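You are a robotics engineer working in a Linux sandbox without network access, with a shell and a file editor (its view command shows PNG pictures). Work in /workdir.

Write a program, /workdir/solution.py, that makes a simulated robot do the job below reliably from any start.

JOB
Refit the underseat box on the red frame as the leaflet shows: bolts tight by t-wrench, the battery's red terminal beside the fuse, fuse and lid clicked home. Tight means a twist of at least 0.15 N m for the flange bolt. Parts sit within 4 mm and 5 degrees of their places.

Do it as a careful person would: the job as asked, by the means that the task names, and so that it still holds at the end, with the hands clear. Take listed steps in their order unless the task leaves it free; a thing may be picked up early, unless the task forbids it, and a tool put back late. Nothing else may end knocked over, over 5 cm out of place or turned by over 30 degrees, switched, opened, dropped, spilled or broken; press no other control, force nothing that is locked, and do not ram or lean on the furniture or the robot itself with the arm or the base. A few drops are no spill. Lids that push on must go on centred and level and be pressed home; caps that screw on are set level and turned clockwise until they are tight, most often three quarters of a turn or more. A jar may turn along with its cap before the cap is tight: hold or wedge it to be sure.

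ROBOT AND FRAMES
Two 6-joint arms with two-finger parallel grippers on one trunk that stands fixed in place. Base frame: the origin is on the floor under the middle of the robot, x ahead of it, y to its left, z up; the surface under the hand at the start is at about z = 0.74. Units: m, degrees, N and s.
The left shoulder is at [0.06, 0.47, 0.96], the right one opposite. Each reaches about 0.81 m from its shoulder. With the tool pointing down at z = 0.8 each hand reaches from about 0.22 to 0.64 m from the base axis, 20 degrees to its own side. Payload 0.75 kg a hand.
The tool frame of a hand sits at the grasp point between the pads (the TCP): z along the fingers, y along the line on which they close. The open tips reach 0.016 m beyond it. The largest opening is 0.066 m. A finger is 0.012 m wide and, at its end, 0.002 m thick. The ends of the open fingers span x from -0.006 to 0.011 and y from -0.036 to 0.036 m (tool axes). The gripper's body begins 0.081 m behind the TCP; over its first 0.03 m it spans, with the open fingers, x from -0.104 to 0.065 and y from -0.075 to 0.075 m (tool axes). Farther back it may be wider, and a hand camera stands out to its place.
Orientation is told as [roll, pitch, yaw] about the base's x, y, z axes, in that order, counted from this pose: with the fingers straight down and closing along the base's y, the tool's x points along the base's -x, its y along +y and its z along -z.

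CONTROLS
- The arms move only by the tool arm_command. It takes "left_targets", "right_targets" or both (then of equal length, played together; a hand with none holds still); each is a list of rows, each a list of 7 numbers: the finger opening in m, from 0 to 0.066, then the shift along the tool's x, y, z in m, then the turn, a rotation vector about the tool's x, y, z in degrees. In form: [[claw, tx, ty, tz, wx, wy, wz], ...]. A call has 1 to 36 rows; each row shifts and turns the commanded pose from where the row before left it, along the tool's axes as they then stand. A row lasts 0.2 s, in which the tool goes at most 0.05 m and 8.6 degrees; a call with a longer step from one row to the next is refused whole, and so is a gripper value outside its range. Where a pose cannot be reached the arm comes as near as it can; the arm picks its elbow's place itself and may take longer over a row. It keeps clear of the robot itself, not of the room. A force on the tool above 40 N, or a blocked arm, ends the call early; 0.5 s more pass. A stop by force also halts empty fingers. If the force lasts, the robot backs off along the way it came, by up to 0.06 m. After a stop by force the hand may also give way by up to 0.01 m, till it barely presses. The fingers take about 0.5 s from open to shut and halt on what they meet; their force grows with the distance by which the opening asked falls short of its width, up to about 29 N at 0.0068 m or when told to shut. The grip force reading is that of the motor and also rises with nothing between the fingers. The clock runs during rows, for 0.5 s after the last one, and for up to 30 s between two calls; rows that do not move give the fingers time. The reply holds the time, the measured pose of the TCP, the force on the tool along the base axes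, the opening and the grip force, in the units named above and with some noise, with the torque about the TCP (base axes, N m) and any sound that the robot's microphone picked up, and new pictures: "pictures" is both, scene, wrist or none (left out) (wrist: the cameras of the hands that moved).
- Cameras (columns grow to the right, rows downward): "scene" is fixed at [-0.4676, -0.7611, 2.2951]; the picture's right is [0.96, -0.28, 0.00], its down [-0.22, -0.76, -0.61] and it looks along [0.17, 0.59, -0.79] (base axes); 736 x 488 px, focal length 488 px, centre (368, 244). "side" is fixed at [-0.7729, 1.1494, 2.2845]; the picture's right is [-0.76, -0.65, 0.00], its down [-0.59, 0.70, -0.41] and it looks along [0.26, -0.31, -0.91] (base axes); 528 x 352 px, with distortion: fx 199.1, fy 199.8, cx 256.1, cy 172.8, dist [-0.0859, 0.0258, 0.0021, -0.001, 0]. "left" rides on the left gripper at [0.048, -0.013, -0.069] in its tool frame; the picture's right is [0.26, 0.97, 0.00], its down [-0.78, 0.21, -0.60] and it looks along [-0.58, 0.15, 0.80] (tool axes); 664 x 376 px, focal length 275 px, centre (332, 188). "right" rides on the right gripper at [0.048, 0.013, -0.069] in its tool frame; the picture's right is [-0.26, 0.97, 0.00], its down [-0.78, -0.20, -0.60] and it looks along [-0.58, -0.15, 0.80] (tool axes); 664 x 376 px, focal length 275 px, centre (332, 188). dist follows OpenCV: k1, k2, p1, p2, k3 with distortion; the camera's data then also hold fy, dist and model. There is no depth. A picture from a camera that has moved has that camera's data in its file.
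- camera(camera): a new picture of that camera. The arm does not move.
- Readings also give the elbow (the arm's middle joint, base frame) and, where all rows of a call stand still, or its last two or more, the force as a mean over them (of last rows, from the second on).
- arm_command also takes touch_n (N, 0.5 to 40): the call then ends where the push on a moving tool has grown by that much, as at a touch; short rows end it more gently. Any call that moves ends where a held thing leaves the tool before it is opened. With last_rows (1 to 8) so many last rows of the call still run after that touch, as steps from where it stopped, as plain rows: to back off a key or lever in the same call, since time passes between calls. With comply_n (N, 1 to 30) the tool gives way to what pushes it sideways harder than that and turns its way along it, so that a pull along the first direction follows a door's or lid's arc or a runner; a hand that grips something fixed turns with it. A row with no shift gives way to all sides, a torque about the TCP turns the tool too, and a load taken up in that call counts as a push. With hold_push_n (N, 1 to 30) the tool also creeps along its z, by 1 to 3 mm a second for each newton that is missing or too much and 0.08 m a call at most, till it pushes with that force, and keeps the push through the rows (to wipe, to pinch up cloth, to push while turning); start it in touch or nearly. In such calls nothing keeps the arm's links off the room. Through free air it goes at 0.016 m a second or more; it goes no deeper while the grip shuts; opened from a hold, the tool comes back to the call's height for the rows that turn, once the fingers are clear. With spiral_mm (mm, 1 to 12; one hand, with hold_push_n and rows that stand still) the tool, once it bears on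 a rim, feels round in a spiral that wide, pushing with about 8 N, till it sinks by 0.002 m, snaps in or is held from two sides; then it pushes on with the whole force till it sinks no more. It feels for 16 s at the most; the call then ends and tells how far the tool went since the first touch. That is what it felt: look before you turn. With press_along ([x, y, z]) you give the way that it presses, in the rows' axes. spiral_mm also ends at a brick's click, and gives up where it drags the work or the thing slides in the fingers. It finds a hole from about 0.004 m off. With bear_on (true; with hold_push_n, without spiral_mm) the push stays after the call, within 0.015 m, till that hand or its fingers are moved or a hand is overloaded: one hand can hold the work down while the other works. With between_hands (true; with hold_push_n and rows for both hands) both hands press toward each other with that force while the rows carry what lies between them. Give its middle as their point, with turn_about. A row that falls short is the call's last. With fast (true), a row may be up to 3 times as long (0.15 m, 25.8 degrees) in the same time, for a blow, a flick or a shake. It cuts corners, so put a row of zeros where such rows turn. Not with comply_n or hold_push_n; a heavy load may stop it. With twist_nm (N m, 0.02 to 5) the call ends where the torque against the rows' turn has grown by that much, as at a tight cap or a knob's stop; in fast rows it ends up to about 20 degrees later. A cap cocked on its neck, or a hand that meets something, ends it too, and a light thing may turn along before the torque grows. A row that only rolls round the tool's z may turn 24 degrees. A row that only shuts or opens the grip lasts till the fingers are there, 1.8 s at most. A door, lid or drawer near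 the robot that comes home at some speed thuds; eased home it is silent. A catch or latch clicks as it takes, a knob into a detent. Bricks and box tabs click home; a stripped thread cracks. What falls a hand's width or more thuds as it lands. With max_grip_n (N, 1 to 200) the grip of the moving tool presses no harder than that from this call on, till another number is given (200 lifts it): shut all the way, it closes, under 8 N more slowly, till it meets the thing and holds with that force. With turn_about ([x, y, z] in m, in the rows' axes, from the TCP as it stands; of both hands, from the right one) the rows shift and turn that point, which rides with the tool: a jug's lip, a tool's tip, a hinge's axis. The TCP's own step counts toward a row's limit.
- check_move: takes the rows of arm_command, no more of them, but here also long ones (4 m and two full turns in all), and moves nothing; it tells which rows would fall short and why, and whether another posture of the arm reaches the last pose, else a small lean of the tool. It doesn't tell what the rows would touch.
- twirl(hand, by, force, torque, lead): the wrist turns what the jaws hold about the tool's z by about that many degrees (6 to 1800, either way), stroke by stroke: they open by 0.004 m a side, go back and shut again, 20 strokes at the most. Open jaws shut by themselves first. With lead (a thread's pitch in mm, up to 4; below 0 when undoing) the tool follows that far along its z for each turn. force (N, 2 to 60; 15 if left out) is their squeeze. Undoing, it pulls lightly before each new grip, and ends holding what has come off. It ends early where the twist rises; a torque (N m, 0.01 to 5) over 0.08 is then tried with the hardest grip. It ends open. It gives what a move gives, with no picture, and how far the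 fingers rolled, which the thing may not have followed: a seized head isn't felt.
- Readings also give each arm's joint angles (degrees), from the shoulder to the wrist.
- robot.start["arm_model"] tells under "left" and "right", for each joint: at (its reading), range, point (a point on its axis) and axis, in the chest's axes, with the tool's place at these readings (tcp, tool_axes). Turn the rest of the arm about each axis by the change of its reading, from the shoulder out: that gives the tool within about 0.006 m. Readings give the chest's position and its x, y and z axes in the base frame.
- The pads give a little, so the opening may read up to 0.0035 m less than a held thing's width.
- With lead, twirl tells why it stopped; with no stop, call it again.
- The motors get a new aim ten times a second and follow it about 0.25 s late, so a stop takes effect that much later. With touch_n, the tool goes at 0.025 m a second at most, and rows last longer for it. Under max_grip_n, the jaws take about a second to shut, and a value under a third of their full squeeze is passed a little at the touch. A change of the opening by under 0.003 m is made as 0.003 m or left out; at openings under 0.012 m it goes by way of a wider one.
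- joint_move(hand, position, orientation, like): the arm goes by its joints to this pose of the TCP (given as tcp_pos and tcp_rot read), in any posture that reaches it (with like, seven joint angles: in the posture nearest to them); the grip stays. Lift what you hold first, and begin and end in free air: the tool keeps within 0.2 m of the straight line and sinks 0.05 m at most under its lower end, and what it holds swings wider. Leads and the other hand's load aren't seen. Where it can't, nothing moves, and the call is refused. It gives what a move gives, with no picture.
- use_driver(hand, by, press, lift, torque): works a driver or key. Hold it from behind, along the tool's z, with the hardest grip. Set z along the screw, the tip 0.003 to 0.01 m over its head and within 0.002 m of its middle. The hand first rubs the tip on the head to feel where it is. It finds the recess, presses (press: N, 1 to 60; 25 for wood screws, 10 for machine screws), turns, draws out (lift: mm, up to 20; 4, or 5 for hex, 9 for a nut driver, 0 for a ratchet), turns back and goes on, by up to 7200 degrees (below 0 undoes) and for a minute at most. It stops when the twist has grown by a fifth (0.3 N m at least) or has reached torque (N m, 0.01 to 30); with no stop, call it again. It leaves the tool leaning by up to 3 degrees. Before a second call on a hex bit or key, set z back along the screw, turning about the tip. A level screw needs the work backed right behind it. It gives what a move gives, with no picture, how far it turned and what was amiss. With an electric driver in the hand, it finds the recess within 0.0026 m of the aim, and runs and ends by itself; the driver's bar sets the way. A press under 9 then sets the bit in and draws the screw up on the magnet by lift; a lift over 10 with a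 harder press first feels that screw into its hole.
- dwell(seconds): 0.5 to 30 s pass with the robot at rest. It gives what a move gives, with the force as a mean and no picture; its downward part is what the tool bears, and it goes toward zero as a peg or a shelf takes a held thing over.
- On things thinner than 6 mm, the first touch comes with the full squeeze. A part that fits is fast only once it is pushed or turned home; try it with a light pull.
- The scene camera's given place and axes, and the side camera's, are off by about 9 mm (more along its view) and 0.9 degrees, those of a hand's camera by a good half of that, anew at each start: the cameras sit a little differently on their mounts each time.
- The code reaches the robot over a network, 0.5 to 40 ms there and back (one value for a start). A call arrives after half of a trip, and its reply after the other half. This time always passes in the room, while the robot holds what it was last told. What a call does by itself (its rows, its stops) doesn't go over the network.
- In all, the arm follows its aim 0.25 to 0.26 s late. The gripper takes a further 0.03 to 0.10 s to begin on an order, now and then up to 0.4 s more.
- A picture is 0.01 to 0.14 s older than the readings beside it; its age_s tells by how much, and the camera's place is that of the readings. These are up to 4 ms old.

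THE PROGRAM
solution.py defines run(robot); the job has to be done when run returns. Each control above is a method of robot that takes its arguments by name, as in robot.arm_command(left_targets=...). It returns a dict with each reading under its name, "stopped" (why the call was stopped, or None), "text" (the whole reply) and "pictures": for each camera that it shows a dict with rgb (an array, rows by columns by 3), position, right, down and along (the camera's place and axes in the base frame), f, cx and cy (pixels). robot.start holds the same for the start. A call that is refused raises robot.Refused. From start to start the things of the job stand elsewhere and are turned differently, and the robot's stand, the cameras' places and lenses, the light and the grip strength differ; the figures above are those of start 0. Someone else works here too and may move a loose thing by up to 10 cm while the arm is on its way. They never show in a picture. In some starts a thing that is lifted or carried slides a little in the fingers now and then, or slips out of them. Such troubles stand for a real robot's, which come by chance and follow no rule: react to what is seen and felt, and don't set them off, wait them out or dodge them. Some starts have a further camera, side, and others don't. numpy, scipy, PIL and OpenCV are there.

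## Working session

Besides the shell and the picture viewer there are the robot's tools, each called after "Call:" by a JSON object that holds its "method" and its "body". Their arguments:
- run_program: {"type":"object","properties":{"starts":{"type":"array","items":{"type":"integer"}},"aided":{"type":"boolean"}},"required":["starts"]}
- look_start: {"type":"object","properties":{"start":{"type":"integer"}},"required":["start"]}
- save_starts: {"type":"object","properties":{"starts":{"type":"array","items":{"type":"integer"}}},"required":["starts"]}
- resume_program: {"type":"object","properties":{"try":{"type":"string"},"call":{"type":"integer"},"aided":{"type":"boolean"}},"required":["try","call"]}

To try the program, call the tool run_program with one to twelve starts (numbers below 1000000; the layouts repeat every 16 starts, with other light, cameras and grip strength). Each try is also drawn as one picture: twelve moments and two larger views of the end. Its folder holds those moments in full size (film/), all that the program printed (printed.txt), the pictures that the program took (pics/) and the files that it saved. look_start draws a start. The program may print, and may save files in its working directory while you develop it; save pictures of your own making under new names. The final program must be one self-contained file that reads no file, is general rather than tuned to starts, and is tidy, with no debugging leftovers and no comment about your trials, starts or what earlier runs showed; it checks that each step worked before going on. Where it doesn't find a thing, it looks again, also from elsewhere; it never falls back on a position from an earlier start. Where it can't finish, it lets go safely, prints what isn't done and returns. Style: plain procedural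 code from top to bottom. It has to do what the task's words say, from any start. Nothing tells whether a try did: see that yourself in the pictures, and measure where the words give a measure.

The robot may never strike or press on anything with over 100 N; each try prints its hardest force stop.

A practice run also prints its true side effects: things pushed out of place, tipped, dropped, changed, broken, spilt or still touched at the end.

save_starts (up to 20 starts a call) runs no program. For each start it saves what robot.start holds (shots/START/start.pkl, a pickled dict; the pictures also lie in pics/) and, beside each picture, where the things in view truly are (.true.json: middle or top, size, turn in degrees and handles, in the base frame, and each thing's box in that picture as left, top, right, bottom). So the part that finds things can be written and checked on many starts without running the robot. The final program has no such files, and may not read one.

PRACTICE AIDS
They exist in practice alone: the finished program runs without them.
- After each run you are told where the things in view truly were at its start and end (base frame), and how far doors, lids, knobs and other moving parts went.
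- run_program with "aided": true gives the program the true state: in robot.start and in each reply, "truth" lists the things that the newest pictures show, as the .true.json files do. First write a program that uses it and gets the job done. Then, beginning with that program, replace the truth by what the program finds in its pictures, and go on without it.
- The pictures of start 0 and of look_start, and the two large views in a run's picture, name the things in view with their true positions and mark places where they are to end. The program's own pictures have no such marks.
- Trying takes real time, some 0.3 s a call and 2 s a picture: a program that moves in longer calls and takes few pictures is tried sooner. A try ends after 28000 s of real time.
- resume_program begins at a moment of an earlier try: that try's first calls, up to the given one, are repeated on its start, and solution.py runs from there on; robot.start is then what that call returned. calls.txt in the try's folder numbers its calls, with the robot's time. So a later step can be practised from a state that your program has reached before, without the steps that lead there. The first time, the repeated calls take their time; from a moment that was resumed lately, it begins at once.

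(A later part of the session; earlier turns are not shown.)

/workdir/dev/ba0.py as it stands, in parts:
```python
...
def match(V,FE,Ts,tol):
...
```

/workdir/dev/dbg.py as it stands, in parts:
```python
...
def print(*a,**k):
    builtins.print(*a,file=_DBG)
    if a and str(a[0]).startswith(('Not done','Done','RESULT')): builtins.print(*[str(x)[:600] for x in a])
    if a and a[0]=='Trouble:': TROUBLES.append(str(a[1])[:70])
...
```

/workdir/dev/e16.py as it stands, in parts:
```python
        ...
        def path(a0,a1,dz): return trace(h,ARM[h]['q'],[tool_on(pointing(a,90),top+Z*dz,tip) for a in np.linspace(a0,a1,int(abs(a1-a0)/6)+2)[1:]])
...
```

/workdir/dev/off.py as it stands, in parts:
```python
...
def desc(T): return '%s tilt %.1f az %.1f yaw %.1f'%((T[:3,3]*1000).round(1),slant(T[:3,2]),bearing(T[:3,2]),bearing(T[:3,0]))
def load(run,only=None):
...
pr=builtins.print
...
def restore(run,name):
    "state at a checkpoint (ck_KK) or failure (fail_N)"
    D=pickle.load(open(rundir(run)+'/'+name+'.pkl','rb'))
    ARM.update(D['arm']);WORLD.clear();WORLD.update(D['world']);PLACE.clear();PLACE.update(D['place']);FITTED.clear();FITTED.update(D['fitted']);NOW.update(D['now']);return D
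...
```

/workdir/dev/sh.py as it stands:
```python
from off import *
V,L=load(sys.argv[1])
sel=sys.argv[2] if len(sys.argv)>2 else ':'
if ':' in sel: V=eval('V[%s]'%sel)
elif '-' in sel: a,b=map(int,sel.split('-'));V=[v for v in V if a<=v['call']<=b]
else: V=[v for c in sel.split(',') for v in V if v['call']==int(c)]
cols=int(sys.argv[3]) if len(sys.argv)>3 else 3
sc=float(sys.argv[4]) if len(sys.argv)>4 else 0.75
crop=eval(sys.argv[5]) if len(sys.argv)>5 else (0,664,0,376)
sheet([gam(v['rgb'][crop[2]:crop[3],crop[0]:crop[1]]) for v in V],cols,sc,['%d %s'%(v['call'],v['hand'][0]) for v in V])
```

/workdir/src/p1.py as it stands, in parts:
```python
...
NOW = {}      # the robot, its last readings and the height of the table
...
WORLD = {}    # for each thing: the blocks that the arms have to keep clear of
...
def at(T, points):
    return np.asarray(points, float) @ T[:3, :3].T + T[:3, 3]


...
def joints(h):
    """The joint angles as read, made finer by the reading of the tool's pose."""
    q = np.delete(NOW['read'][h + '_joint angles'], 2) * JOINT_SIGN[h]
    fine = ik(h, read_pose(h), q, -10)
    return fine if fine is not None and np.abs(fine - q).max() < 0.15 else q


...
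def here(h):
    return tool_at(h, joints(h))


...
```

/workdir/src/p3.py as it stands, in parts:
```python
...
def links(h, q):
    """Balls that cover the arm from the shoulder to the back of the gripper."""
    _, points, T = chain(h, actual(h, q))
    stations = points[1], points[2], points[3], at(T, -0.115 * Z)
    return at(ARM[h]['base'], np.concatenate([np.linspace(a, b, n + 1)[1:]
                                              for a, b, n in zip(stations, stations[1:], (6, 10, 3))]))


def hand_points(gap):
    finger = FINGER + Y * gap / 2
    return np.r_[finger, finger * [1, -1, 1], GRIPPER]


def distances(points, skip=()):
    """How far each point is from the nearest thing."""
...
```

View /workdir/runs/062_start0/film.png

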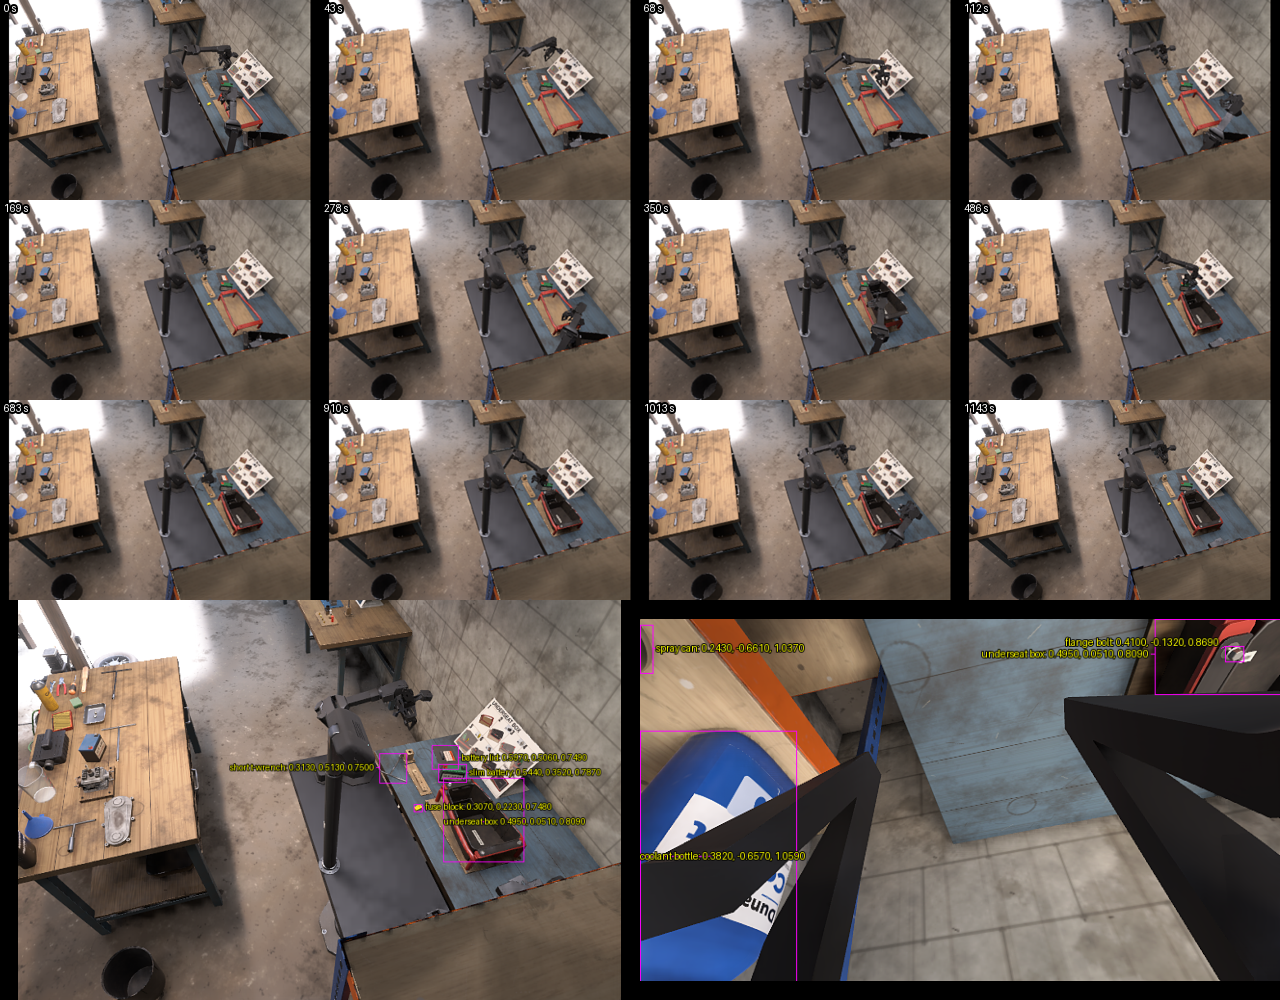

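```bash
cd /workdir/dev; export OMP_NUM_THREADS=1; sed -n 48,68p ../runs/062_start0/debug.txt | cut -c1-200; cat > ../tmp/j9.py <<'E'
import sys;sys.path.insert(0,'/workdir/dev')
from off import *
V,L=load('062_start0',lambda v:False);restore('062_start0','ck_03')
W=WORLD['wrench'];WORLD.clear();WORLD['wrench']=W
seen={v['call']:[t for t in v['truth'] or [] if t['name']=='short t-wrench'] for v in V}
for i in range(236,280):
    c,kw,r=L[i]
    if 'left_tcp_pos' in r:
        NOW['read']=r;T=here('left');d=distances(at(T,hand_points(r['left_finger_gap'])),('table',));b=distances(links('left',joints('left')),('table',))
        pr(i+1,c,len(kw.get('left_targets',[])),r['t'],desc(T),r['left_wrist_force'],r['left_finger_gap'],'hand %.3f links %.3f'%(d.min(),b.min()-0.037),r.get('heard'))
    else: pr(i+1,c,kw,[(t['centre'],t['yaw'],t['tilt']) for t in seen.get(i+1,[])])
E
python ../tmp/j9.py; python sh.py 062_start0 240-280 3 0.8
```

```text
== step 3 starting bolt 1 call 232 t 510.4 cpu 107 pics 90 11:06:44
   ring [-1.2  0.3  0.1] 0.5
   see bolt 1 [443.6 473.7 747.3] tilt 103.2 az 155.5 yaw -92.3 0.55 | TRUE off [ 2.  -0.5  0.4] yaw -140 tilt 106
   see battery [545.5 352.1 740. ] tilt 0.2 az -130.9 yaw -114.0 0.44 | TRUE off [ 1.4  0.  -3.6] yaw -114 tilt 0
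   see lid [598.2 505.3 740.6] tilt 0.1 az 50.6 yaw 168.9 0.44 | TRUE off [ 1.3 -0.7  0.6] yaw 169 tilt 0
   pre bolt 1 left [443.4 473.8 758.3] tilt 177.2 az 155.5 yaw 155.5 [-0.4  0.4 -0. ] 0.23 | TRUE off [ 1.6 -0.1  0.4] yaw -140 tilt 106
   settle True 2 [0.1 0.1 0.1] [-0.1  0.  -0. ]
   settle True 0 [ 0.2 -0.4 -0.1] [-0.1 -0.1 -0. ]
   put down bolt 1 [283.1   7.  747.8] tilt 106.0 az 80.0 yaw -100.0
   see bolt 1 [283.5   7.3 747.2] tilt 103.0 az 81.9 yaw -167.9 0.58 | TRUE off [ 0.5 -0.2  0.3] yaw 144 tilt 107
   pre bolt 1 left [285.   17.7 756.4] tilt 132.0 az -98.1 yaw 81.9 [-0.1  2.  -0.1] 0.34 | TRUE off [0.4 1.8 0.2] yaw 144 tilt 107
   settle True 3 [-0.3  0.1 -0.8] [ 0.6 -0.3 -0.1]
   settle False 2 [ 1.3 -1.6  1.2] [-0.2 -0.1  0.2]
   hold bolt 1 [ 0.4  0.2 -0.9] tilt 0.5 az 32.0 yaw -0.0 0.36 0.0126 tilt 104 | TRUE off [0.9 0.9 0.5] yaw 153 tilt 102
   hold bolt 1 [ 0.1  0.  -0.7] tilt 1.3 az -107.8 yaw -0.0 0.49 0.0126 tilt 1 | TRUE off [ 1.4 -0.  -0.4] yaw -166 tilt 2
   settle True 3 [0.  0.2 0.2] [-1.   0.4  0.3]
   enter 0 0 0 [ 0.5 -0.  -0.6] tilt 0.1 az 40.5 yaw 0.2 | TRUE off [ 2.2  1.  -1.4] yaw -166 tilt 0
   turned [ 0.8 -0.3 -0.7] tilt 0.4 az 159.8 yaw 5.1 | TRUE off [ 2.6  0.5 -1.4] yaw 154 tilt 0
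   started [-1.  -0.8  0.2] tilt 0.5 az 64.6 yaw 34.2 0.4 | TRUE off [ 0.8 -0.  -0.6] yaw 154 tilt 0
== step 4 starting bolt 2 call 292 t 640.7 cpu 131 pics 107 11:08:25
   ring [-1.3  0.7  0.2] 0.54
237 camera {'camera': 'left'} [([0.395, 0.54, 0.83], 0.0, 0)]
238 arm_command 14 524.6 [431.3 203.5 924.6] tilt 151.4 az 86.2 yaw 154.9 [4.8, -5.3, 0.5] 0.0661 hand 0.291 links 0.130 None
239 camera {'camera': 'left'} [([0.395, 0.54, 0.83], 0.0, 0)]
240 arm_command 15 528.5 [454.8 470.1 823.7] tilt 155.0 az 155.7 yaw 134.7 [-1.9, -0.3, -1.6] 0.0661 hand 0.016 links 0.048 None
241 camera {'camera': 'left'} [([0.395, 0.54, 0.83], 0.0, 0)]
242 arm_command 16 534.1 [418.4 457.  822.1] tilt 168.7 az 81.1 yaw 169.4 [-0.6, 0.0, 0.7] 0.0661 hand 0.017 links 0.064 None
243 camera {'camera': 'left'} [([0.395, 0.54, 0.83], 0.0, 0)]
244 arm_command 9 537.6 [466.1 360.1 930. ] tilt 162.6 az -54.7 yaw -166.8 [-0.6, 0.2, -1.8] 0.0661 hand 0.078 links 0.110 None
245 camera {'camera': 'left'} [([0.395, 0.54, 0.83], 0.0, 0)]
246 arm_command 20 542.2 [532.2 359.1 948.3] tilt 154.8 az -33.5 yaw -55.2 [1.6, -0.6, 0.1] 0.0661 hand 0.082 links 0.112 None
247 camera {'camera': 'left'} [([0.395, 0.54, 0.83], 0.0, 0)]
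248 arm_command 33 557.2 [442.7 475.4 793.4] tilt 177.0 az 155.9 yaw 155.3 [-3.8, -0.2, -2.1] 0.0661 hand 0.007 links 0.025 None
249 camera {'camera': 'left'} [([0.395, 0.541, 0.83], 2.0, 1)]
250 arm_command 6 559.0 [443.9 474.8 768.1] tilt 177.5 az 152.9 yaw 155.4 [5.2, -0.3, -0.3] 0.0245 hand 0.012 links 0.026 None
251 arm_command 3 560.1 [443.4 474.7 768.1] tilt 177.4 az 153.2 yaw 155.6 [4.0, 0.0, -1.2] 0.0245 hand 0.012 links 0.026 None
252 arm_command 3 561.3 [443.1 474.3 766.4] tilt 177.3 az 157.2 yaw 155.4 [2.7, -0.3, -2.4] 0.0245 hand 0.012 links 0.026 None
253 arm_command 5 562.9 [443.2 473.8 758.2] tilt 177.4 az 156.9 yaw 155.4 [-0.1, 0.3, -0.5] 0.0245 hand 0.013 links 0.027 None
254 arm_command 2 564.0 [443.2 474.2 758.3] tilt 177.3 az 152.9 yaw 155.5 [1.0, 0.5, 0.2] 0.0126 hand 0.013 links 0.027 None
255 arm_command 7 565.9 [441.2 474.3 792.4] tilt 177.1 az 157.8 yaw 155.2 [-5.2, 0.5, -2.4] 0.0126 hand 0.009 links 0.026 None
256 arm_command 30 573.2 [280.9   6.7 793. ] tilt 179.8 az 113.7 yaw 79.5 [0.2, -0.7, -1.6] 0.0126 hand 0.457 links 0.155 None
257 arm_command 9 575.5 [283.3   7.8 759.1] tilt 179.9 az -147.6 yaw 79.9 [2.5, -5.4, -2.3] 0.0126 hand 0.456 links 0.152 None
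258 arm_command 3 577.1 [283.4   7.8 759.4] tilt 179.9 az 164.4 yaw 80.0 [-3.8, 10.4, -0.3] 0.0234 hand 0.456 links 0.152 None
259 arm_command 7 579.0 [283.4   7.1 791.3] tilt 179.7 az -164.7 yaw 80.1 [4.4, -11.0, -2.1] 0.0234 hand 0.456 links 0.154 None
260 arm_command 7 581.1 [286.1  11.2 825.2] tilt 167.2 az 80.9 yaw 58.0 [0.5, -0.7, -0.4] 0.0661 hand 0.469 links 0.156 None
261 camera {'camera': 'left'} []
262 arm_command 18 585.3 [268.   -0.9 822. ] tilt 170.5 az 108.9 yaw 161.0 [-2.9, 5.9, -2.7] 0.0661 hand 0.467 links 0.157 None
263 camera {'camera': 'left'} []
264 arm_command 35 601.2 [283.6  18.2 792.7] tilt 132.2 az -98.2 yaw 81.7 [-2.6, 3.0, 1.3] 0.0661 hand 0.402 links 0.140 None
265 camera {'camera': 'left'} []
266 arm_command 6 603.0 [283.8  19.7 765. ] tilt 132.1 az -98.4 yaw 82.1 [-1.8, 2.6, 0.5] 0.0234 hand 0.401 links 0.135 None
267 arm_command 3 604.1 [284.   19.2 765.5] tilt 132.0 az -98.2 yaw 82.1 [-2.5, 2.4, 1.1] 0.0234 hand 0.401 links 0.135 None
268 arm_command 3 605.2 [286.6  19.4 765.3] tilt 132.1 az -97.3 yaw 82.3 [1.8, -1.0, -1.2] 0.0234 hand 0.401 links 0.135 None
269 arm_command 3 606.4 [284.7  19.8 764.1] tilt 132.5 az -98.0 yaw 81.5 [-2.1, 2.2, 1.0] 0.0234 hand 0.401 links 0.135 None
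270 arm_command 5 607.9 [285.4  18.6 757.8] tilt 131.7 az -98.2 yaw 81.9 [-2.1, 1.7, 1.3] 0.0234 hand 0.402 links 0.133 None
271 arm_command 3 609.0 [285.6  18.7 757.6] tilt 131.8 az -98.1 yaw 82.1 [-1.4, 1.6, -0.5] 0.0234 hand 0.402 links 0.133 None
272 arm_command 3 610.2 [286.2  18.1 758. ] tilt 131.7 az -97.9 yaw 81.9 [2.3, -2.2, 0.0] 0.0234 hand 0.402 links 0.133 None
273 arm_command 2 611.3 [286.   18.3 757.9] tilt 131.7 az -98.1 yaw 82.4 [-1.1, 1.7, 1.1] 0.0126 hand 0.402 links 0.133 None
274 arm_command 7 613.3 [285.6  18.5 790.4] tilt 131.8 az -98.2 yaw 82.0 [4.6, -5.0, -3.9] 0.0126 hand 0.402 links 0.139 None
275 camera {'camera': 'left'} []
276 arm_command 32 621.1 [437.2 223.5 905.2] tilt 124.7 az 45.2 yaw 44.3 [-1.2, 1.8, -1.4] 0.0126 hand 0.290 links 0.150 None
277 camera {'camera': 'left'} [([0.313, 0.513, 0.75], 134.0, 94)]
278 arm_command 5 623.4 [436.9 223.3 887.6] tilt 125.1 az 44.3 yaw 46.7 [1.0, -2.3, -0.1] 0.0126 hand 0.291 links 0.149 None
279 arm_command 3 624.5 [437.1 222.  885.5] tilt 125.9 az 43.9 yaw 47.0 [4.4, -5.5, -1.9] 0.0126 hand 0.292 links 0.148 None
280 arm_command 3 625.6 [437.5 223.9 885.7] tilt 125.9 az 44.4 yaw 47.3 [-2.0, 2.7, -2.1] 0.0126 hand 0.290 links 0.148 None
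```

View /workdir/tmp/a.png

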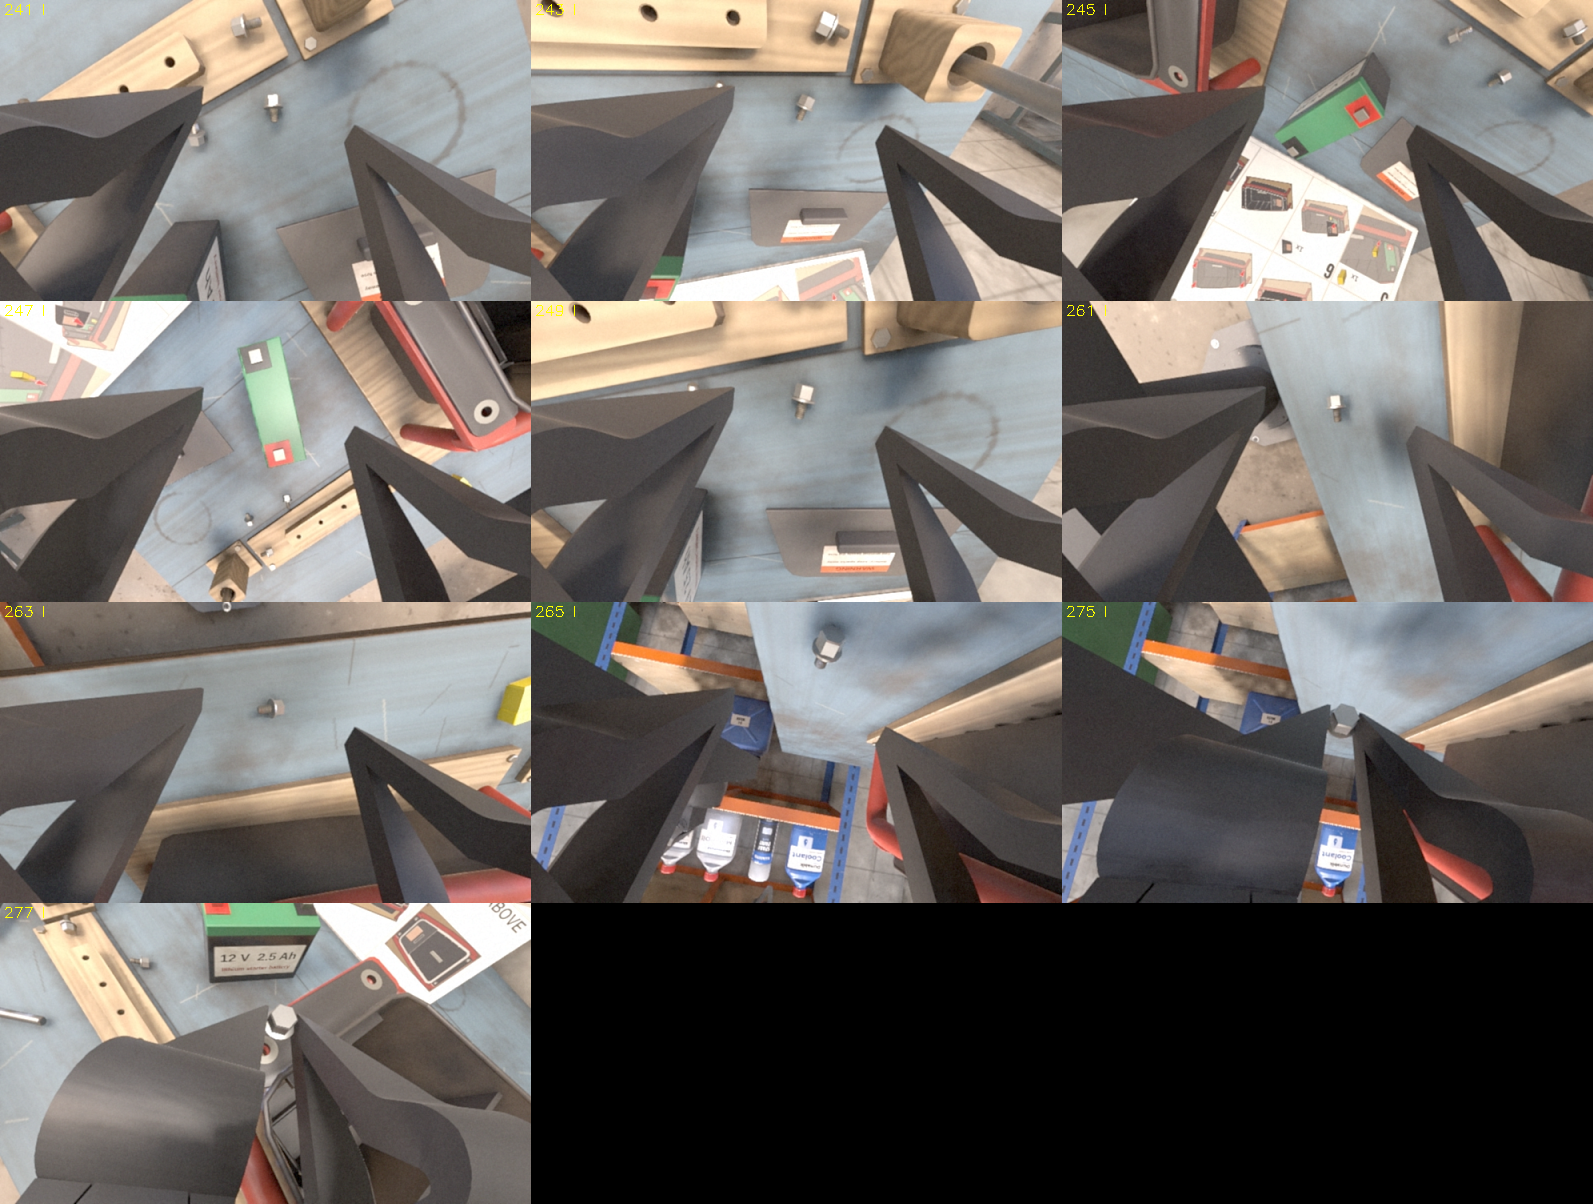

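```bash
cd /workdir; export OMP_NUM_THREADS=1; cat > tmp/j10.py <<'E'
import glob,re,collections
R=collections.defaultdict(list)
for f in sorted(glob.glob('/workdir/runs/06[0-9]*/debug.txt')):
    step='';seq=[]
    for l in open(f):
        if l.startswith('== step'): step=l.split()[3]+' '+l.split()[4]
        m=re.match(r'   enter (\S+) (\S+) (\S+) \[(.*?)\]',l)
        if m:
            v=list(map(float,m[4].split()));k=(m[1],m[2],m[3])
            if k==('0','0','0'): seq=[];R[step].append((f.split('/')[3],seq))
            seq.append((k,v))
for k,L in R.items():
    print(k,len(L));print('   first-time z',sorted(s[0][1][2] for _,s in L if len(s)==1))
    for f,s in L:
        if len(s)>1: print('   ',f,' | '.join('%s,%s,%s z%.1f'%(*a,v[2]) for a,v in s))
E
python tmp/j10.py
```

```text
starting bolt 81
   first-time z [-1.5, -1.4, -1.1, -1.1, -1.0, -1.0, -0.9, -0.9, -0.8, -0.8, -0.8, -0.7, -0.7, -0.6, -0.6, -0.6, -0.6, -0.6, -0.6, -0.5, -0.5, -0.5, -0.5, -0.5, -0.4, -0.4, -0.2, -0.2, -0.2, -0.2, -0.1, -0.1, -0.1, -0.1, -0.1, -0.1, 0.0, -0.0, -0.0, -0.0, -0.0, -0.0, 0.0, 0.1, 0.1, 0.1, 0.1, 0.1, 0.2, 0.2, 0.2, 0.2, 0.3, 0.3, 0.3, 0.4, 0.4, 0.4, 0.5, 0.5, 0.5, 0.6, 0.6, 0.6, 0.7, 0.7, 0.7, 0.7, 0.7, 0.8, 0.8, 0.8, 0.8, 0.9, 1.1, 1.2, 1.6, 1.7, 1.8, 1.9]
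    062_start0 0,0,0 z6.7 | -0.6,0,0 z0.8
tightening bolt 110
   first-time z [-0.8, -0.4, -0.3, -0.3, -0.0, -0.0, 0.1, 0.2, 0.2, 0.3, 0.3, 0.3, 0.4, 0.5, 0.5, 0.6, 0.7, 0.7, 0.7, 0.8, 0.8, 0.8, 0.8, 0.8, 0.8, 0.9, 1.0, 1.0, 1.0, 1.0, 1.0, 1.0, 1.0, 1.1, 1.1, 1.1, 1.1, 1.1, 1.1, 1.2, 1.2, 1.3, 1.4, 1.4, 1.4, 1.4, 1.4, 1.5, 1.5, 1.5, 1.5, 1.5, 1.6, 1.6, 1.6, 1.6, 1.7, 1.7, 1.7, 1.7, 1.8, 1.8, 1.8, 1.9, 1.9, 2.0, 2.0, 2.1, 2.1, 2.2, 2.2, 2.2, 2.2, 2.3, 2.4, 2.6, 2.6, 3.1]
    060_start1 0,0,0 z8.7 | -0.6,0,0 z2.9
    060_start10 0,0,0 z7.2 | -0.6,0,0 z4.0
    060_start10 0,0,0 z8.7 | -0.6,0,0 z0.0
    060_start13 0,0,0 z7.1 | -0.6,0,0 z2.2
    060_start13 0,0,0 z6.0 | -0.6,0,0 z0.3
    060_start13 0,0,0 z8.3 | -0.6,0,0 z7.4 | -0.3,0,11 z7.5 | -0.3,0,-11 z8.0 | -0.3,0,23 z6.6 | -0.3,0,-23 z6.0 | -0.6,-1.0,0 z7.5 | -0.6,1.0,0 z8.1 | 1.1,-0.0,0 z7.1 | -1.1,-0.0,0 z6.4 | 0.5,-1.0,0 z7.8 | 0.6,1.0,0 z6.5 | -2.0,-0.0,0 z7.7 | -1.2,-1.6,0 z7.0 | 0.4,-1.9,0 z6.9 | 1.8,-0.9,0 z7.5 | 1.8,0.9,0 z8.7 | 0.4,1.9,0 z7.7 | -1.2,1.6,0 z7.0
    060_start13 0,0,0 z7.7 | -0.6,0,0 z7.7 | -0.3,0,11 z6.8 | -0.3,0,-11 z1.3
    060_start2 0,0,0 z7.2 | -0.6,0,0 z0.2
    060_start2 0,0,0 z7.2 | -0.6,0,0 z7.3 | -0.3,0,11 z6.3 | -0.3,0,-11 z6.5 | -0.3,0,23 z8.1 | -0.3,0,-23 z7.8 | -0.6,-1.0,0 z0.6
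    060_start4 0,0,0 z7.6 | -0.6,0,0 z1.2
    060_start4 0,0,0 z7.3 | -0.6,0,0 z1.3
    060_start4 0,0,0 z7.4 | -0.6,0,0 z-1.0
    061_start11 0,0,0 z6.4 | -0.6,0,0 z0.9
    061_start11 0,0,0 z8.4 | -0.6,0,0 z1.8
    061_start11 0,0,0 z9.5 | -0.6,0,0 z2.2
    061_start12 0,0,0 z6.7 | -0.6,0,0 z0.4
    061_start12 0,0,0 z6.0 | -0.6,0,0 z1.1
    061_start14 0,0,0 z8.4 | -0.6,0,0 z9.1 | -0.3,0,11 z8.9 | -0.3,0,-11 z7.2 | -0.3,0,23 z7.7 | -0.3,0,-23 z8.0 | -0.6,-1.0,0 z7.0 | -0.6,1.0,0 z7.8 | 1.1,-0.0,0 z7.9 | -1.1,-0.0,0 z8.3 | 0.5,-1.0,0 z0.9
    061_start15 0,0,0 z9.2 | -0.6,0,0 z1.5
    061_start15 0,0,0 z7.9 | -0.6,0,0 z1.1
    061_start3 0,0,0 z7.8 | -0.6,0,0 z8.0 | -0.3,0,11 z8.5 | -0.3,0,-11 z8.0 | -0.3,0,23 z9.1 | -0.3,0,-23 z10.9 | -0.6,-1.0,0 z8.0 | -0.6,1.0,0 z7.8 | 1.1,-0.0,0 z7.4 | -1.1,-0.0,0 z8.9 | 0.5,-1.0,0 z8.5 | 0.6,1.0,0 z1.1
    061_start3 0,0,0 z7.2 | -0.6,0,0 z7.4 | -0.3,0,11 z5.8 | -0.3,0,-11 z6.3 | -0.3,0,23 z7.4 | -0.3,0,-23 z6.6 | -0.6,-1.0,0 z7.4 | -0.6,1.0,0 z-0.1
    061_start3 0,0,0 z7.5 | -0.6,0,0 z7.7 | -0.3,0,11 z6.6 | -0.3,0,-11 z6.8 | -0.3,0,23 z7.6 | -0.3,0,-23 z7.5 | -0.6,-1.0,0 z4.6
    061_start3 0,0,0 z6.5 | -0.6,0,0 z0.9
    061_start7 0,0,0 z6.4 | -0.6,0,0 z-0.5
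    061_start7 0,0,0 z6.6 | -0.6,0,0 z1.0
    061_start7 0,0,0 z6.9 | -0.6,0,0 z5.7 | -0.3,0,11 z6.9 | -0.3,0,-11 z7.1 | -0.3,0,23 z5.7
    062_start1 0,0,0 z5.7 | -0.6,0,0 z0.5
    062_start14 0,0,0 z6.3 | -0.6,0,0 z5.7 | -0.3,0,11 z6.3 | -0.3,0,-11 z6.3 | -0.3,0,23 z4.3
    062_start4 0,0,0 z8.6 | -0.6,0,0 z8.5 | -0.3,0,11 z7.5 | -0.3,0,-11 z7.4 | -0.3,0,23 z7.9 | -0.3,0,-23 z7.7 | -0.6,-1.0,0 z9.1 | -0.6,1.0,0 z1.2
    062_start6 0,0,0 z7.0 | -0.6,0,0 z0.1
    062_start6 0,0,0 z5.1 | -0.6,0,0 z7.1 | -0.3,0,11 z6.1 | -0.3,0,-11 z5.2 | -0.3,0,23 z11.9 | -0.3,0,-23 z6.4 | -0.6,-1.0,0 z3.2
the wrench 15
   first-time z [39.7, 39.9, 40.0, 40.2, 40.5, 40.6, 40.7, 40.7, 40.8, 41.6, 41.6, 41.8, 41.9, 42.0, 42.1]
the battery 14
   first-time z [22.0, 23.2, 23.7, 23.8, 24.0, 24.1, 24.2, 24.8, 25.2, 25.9, 27.0]
    060_start10 0,0,0 z30.5 | -0.6,0,0 z29.1 | -0.6,-1.0,0 z28.3 | -0.6,1.0,0 z31.4 | 1.1,-0.0,0 z31.3 | -1.1,-0.0,0 z30.1 | 0.5,-1.0,0 z22.7
    060_start13 0,0,0 z29.3 | -0.6,0,0 z30.6 | -0.6,-1.0,0 z28.9 | -0.6,1.0,0 z31.1 | 1.1,-0.0,0 z30.5 | -1.1,-0.0,0 z31.7 | 0.5,-1.0,0 z24.2
    060_start4 0,0,0 z31.4 | -0.6,0,0 z22.2
the fuse 15
   first-time z [2.8, 3.0, 3.2, 3.9, 3.9, 4.2, 4.6, 4.7, 4.8, 5.1, 5.2, 5.6, 6.5, 6.9, 7.4]
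```

```bash
cd /workdir; ls src dev; wc -l src/p*.py
```

```text
dev:
ba0.py
ba1.py
base0.py
bx.py
c0.py
c1.py
cal0.py
chk.py
cv.py
dbg.py
e1.py
e10.py
e11.py
e12.py
e13.py
e14.py
e15.py
e16.py
e17.py
e18.py
e19.py
e2.py
e20.py
e21.py
e22.py
e23.py
e24.py
e25.py
e26.py
e3.py
e30.py
e31.py
e32.py
e33.py
e34.py
e4.py
e5.py
e6.py
e7.py
e8.py
e9.py
edgefit.py
fit0.py
k2.py
k3.py
kba.py
kin.py
last.py
lay.py
ld.py
mk.sh
mont.py
mot0.py
mot1.py
off.py
old_p6.py
ortho.py
sh.py
short.py
stop.py
stops.py
sub.py
sv.py
truth.py
w0.py
w1.py

src:
p1.py
p2.py
p3.py
p4.py
p5.py
p6.py
p7.py
p7a.py
p7b.py
p7c.py
p8.py
p9.py
p9a.py
p9b.py
   238 src/p1.py
   173 src/p2.py
   178 src/p3.py
   252 src/p4.py
   109 src/p5.py
   204 src/p6.py
    29 src/p7.py
    91 src/p7a.py
    78 src/p7b.py
   237 src/p7c.py
   189 src/p8.py
   198 src/p9.py
   338 src/p9a.py
    66 src/p9b.py
  2380 total
```

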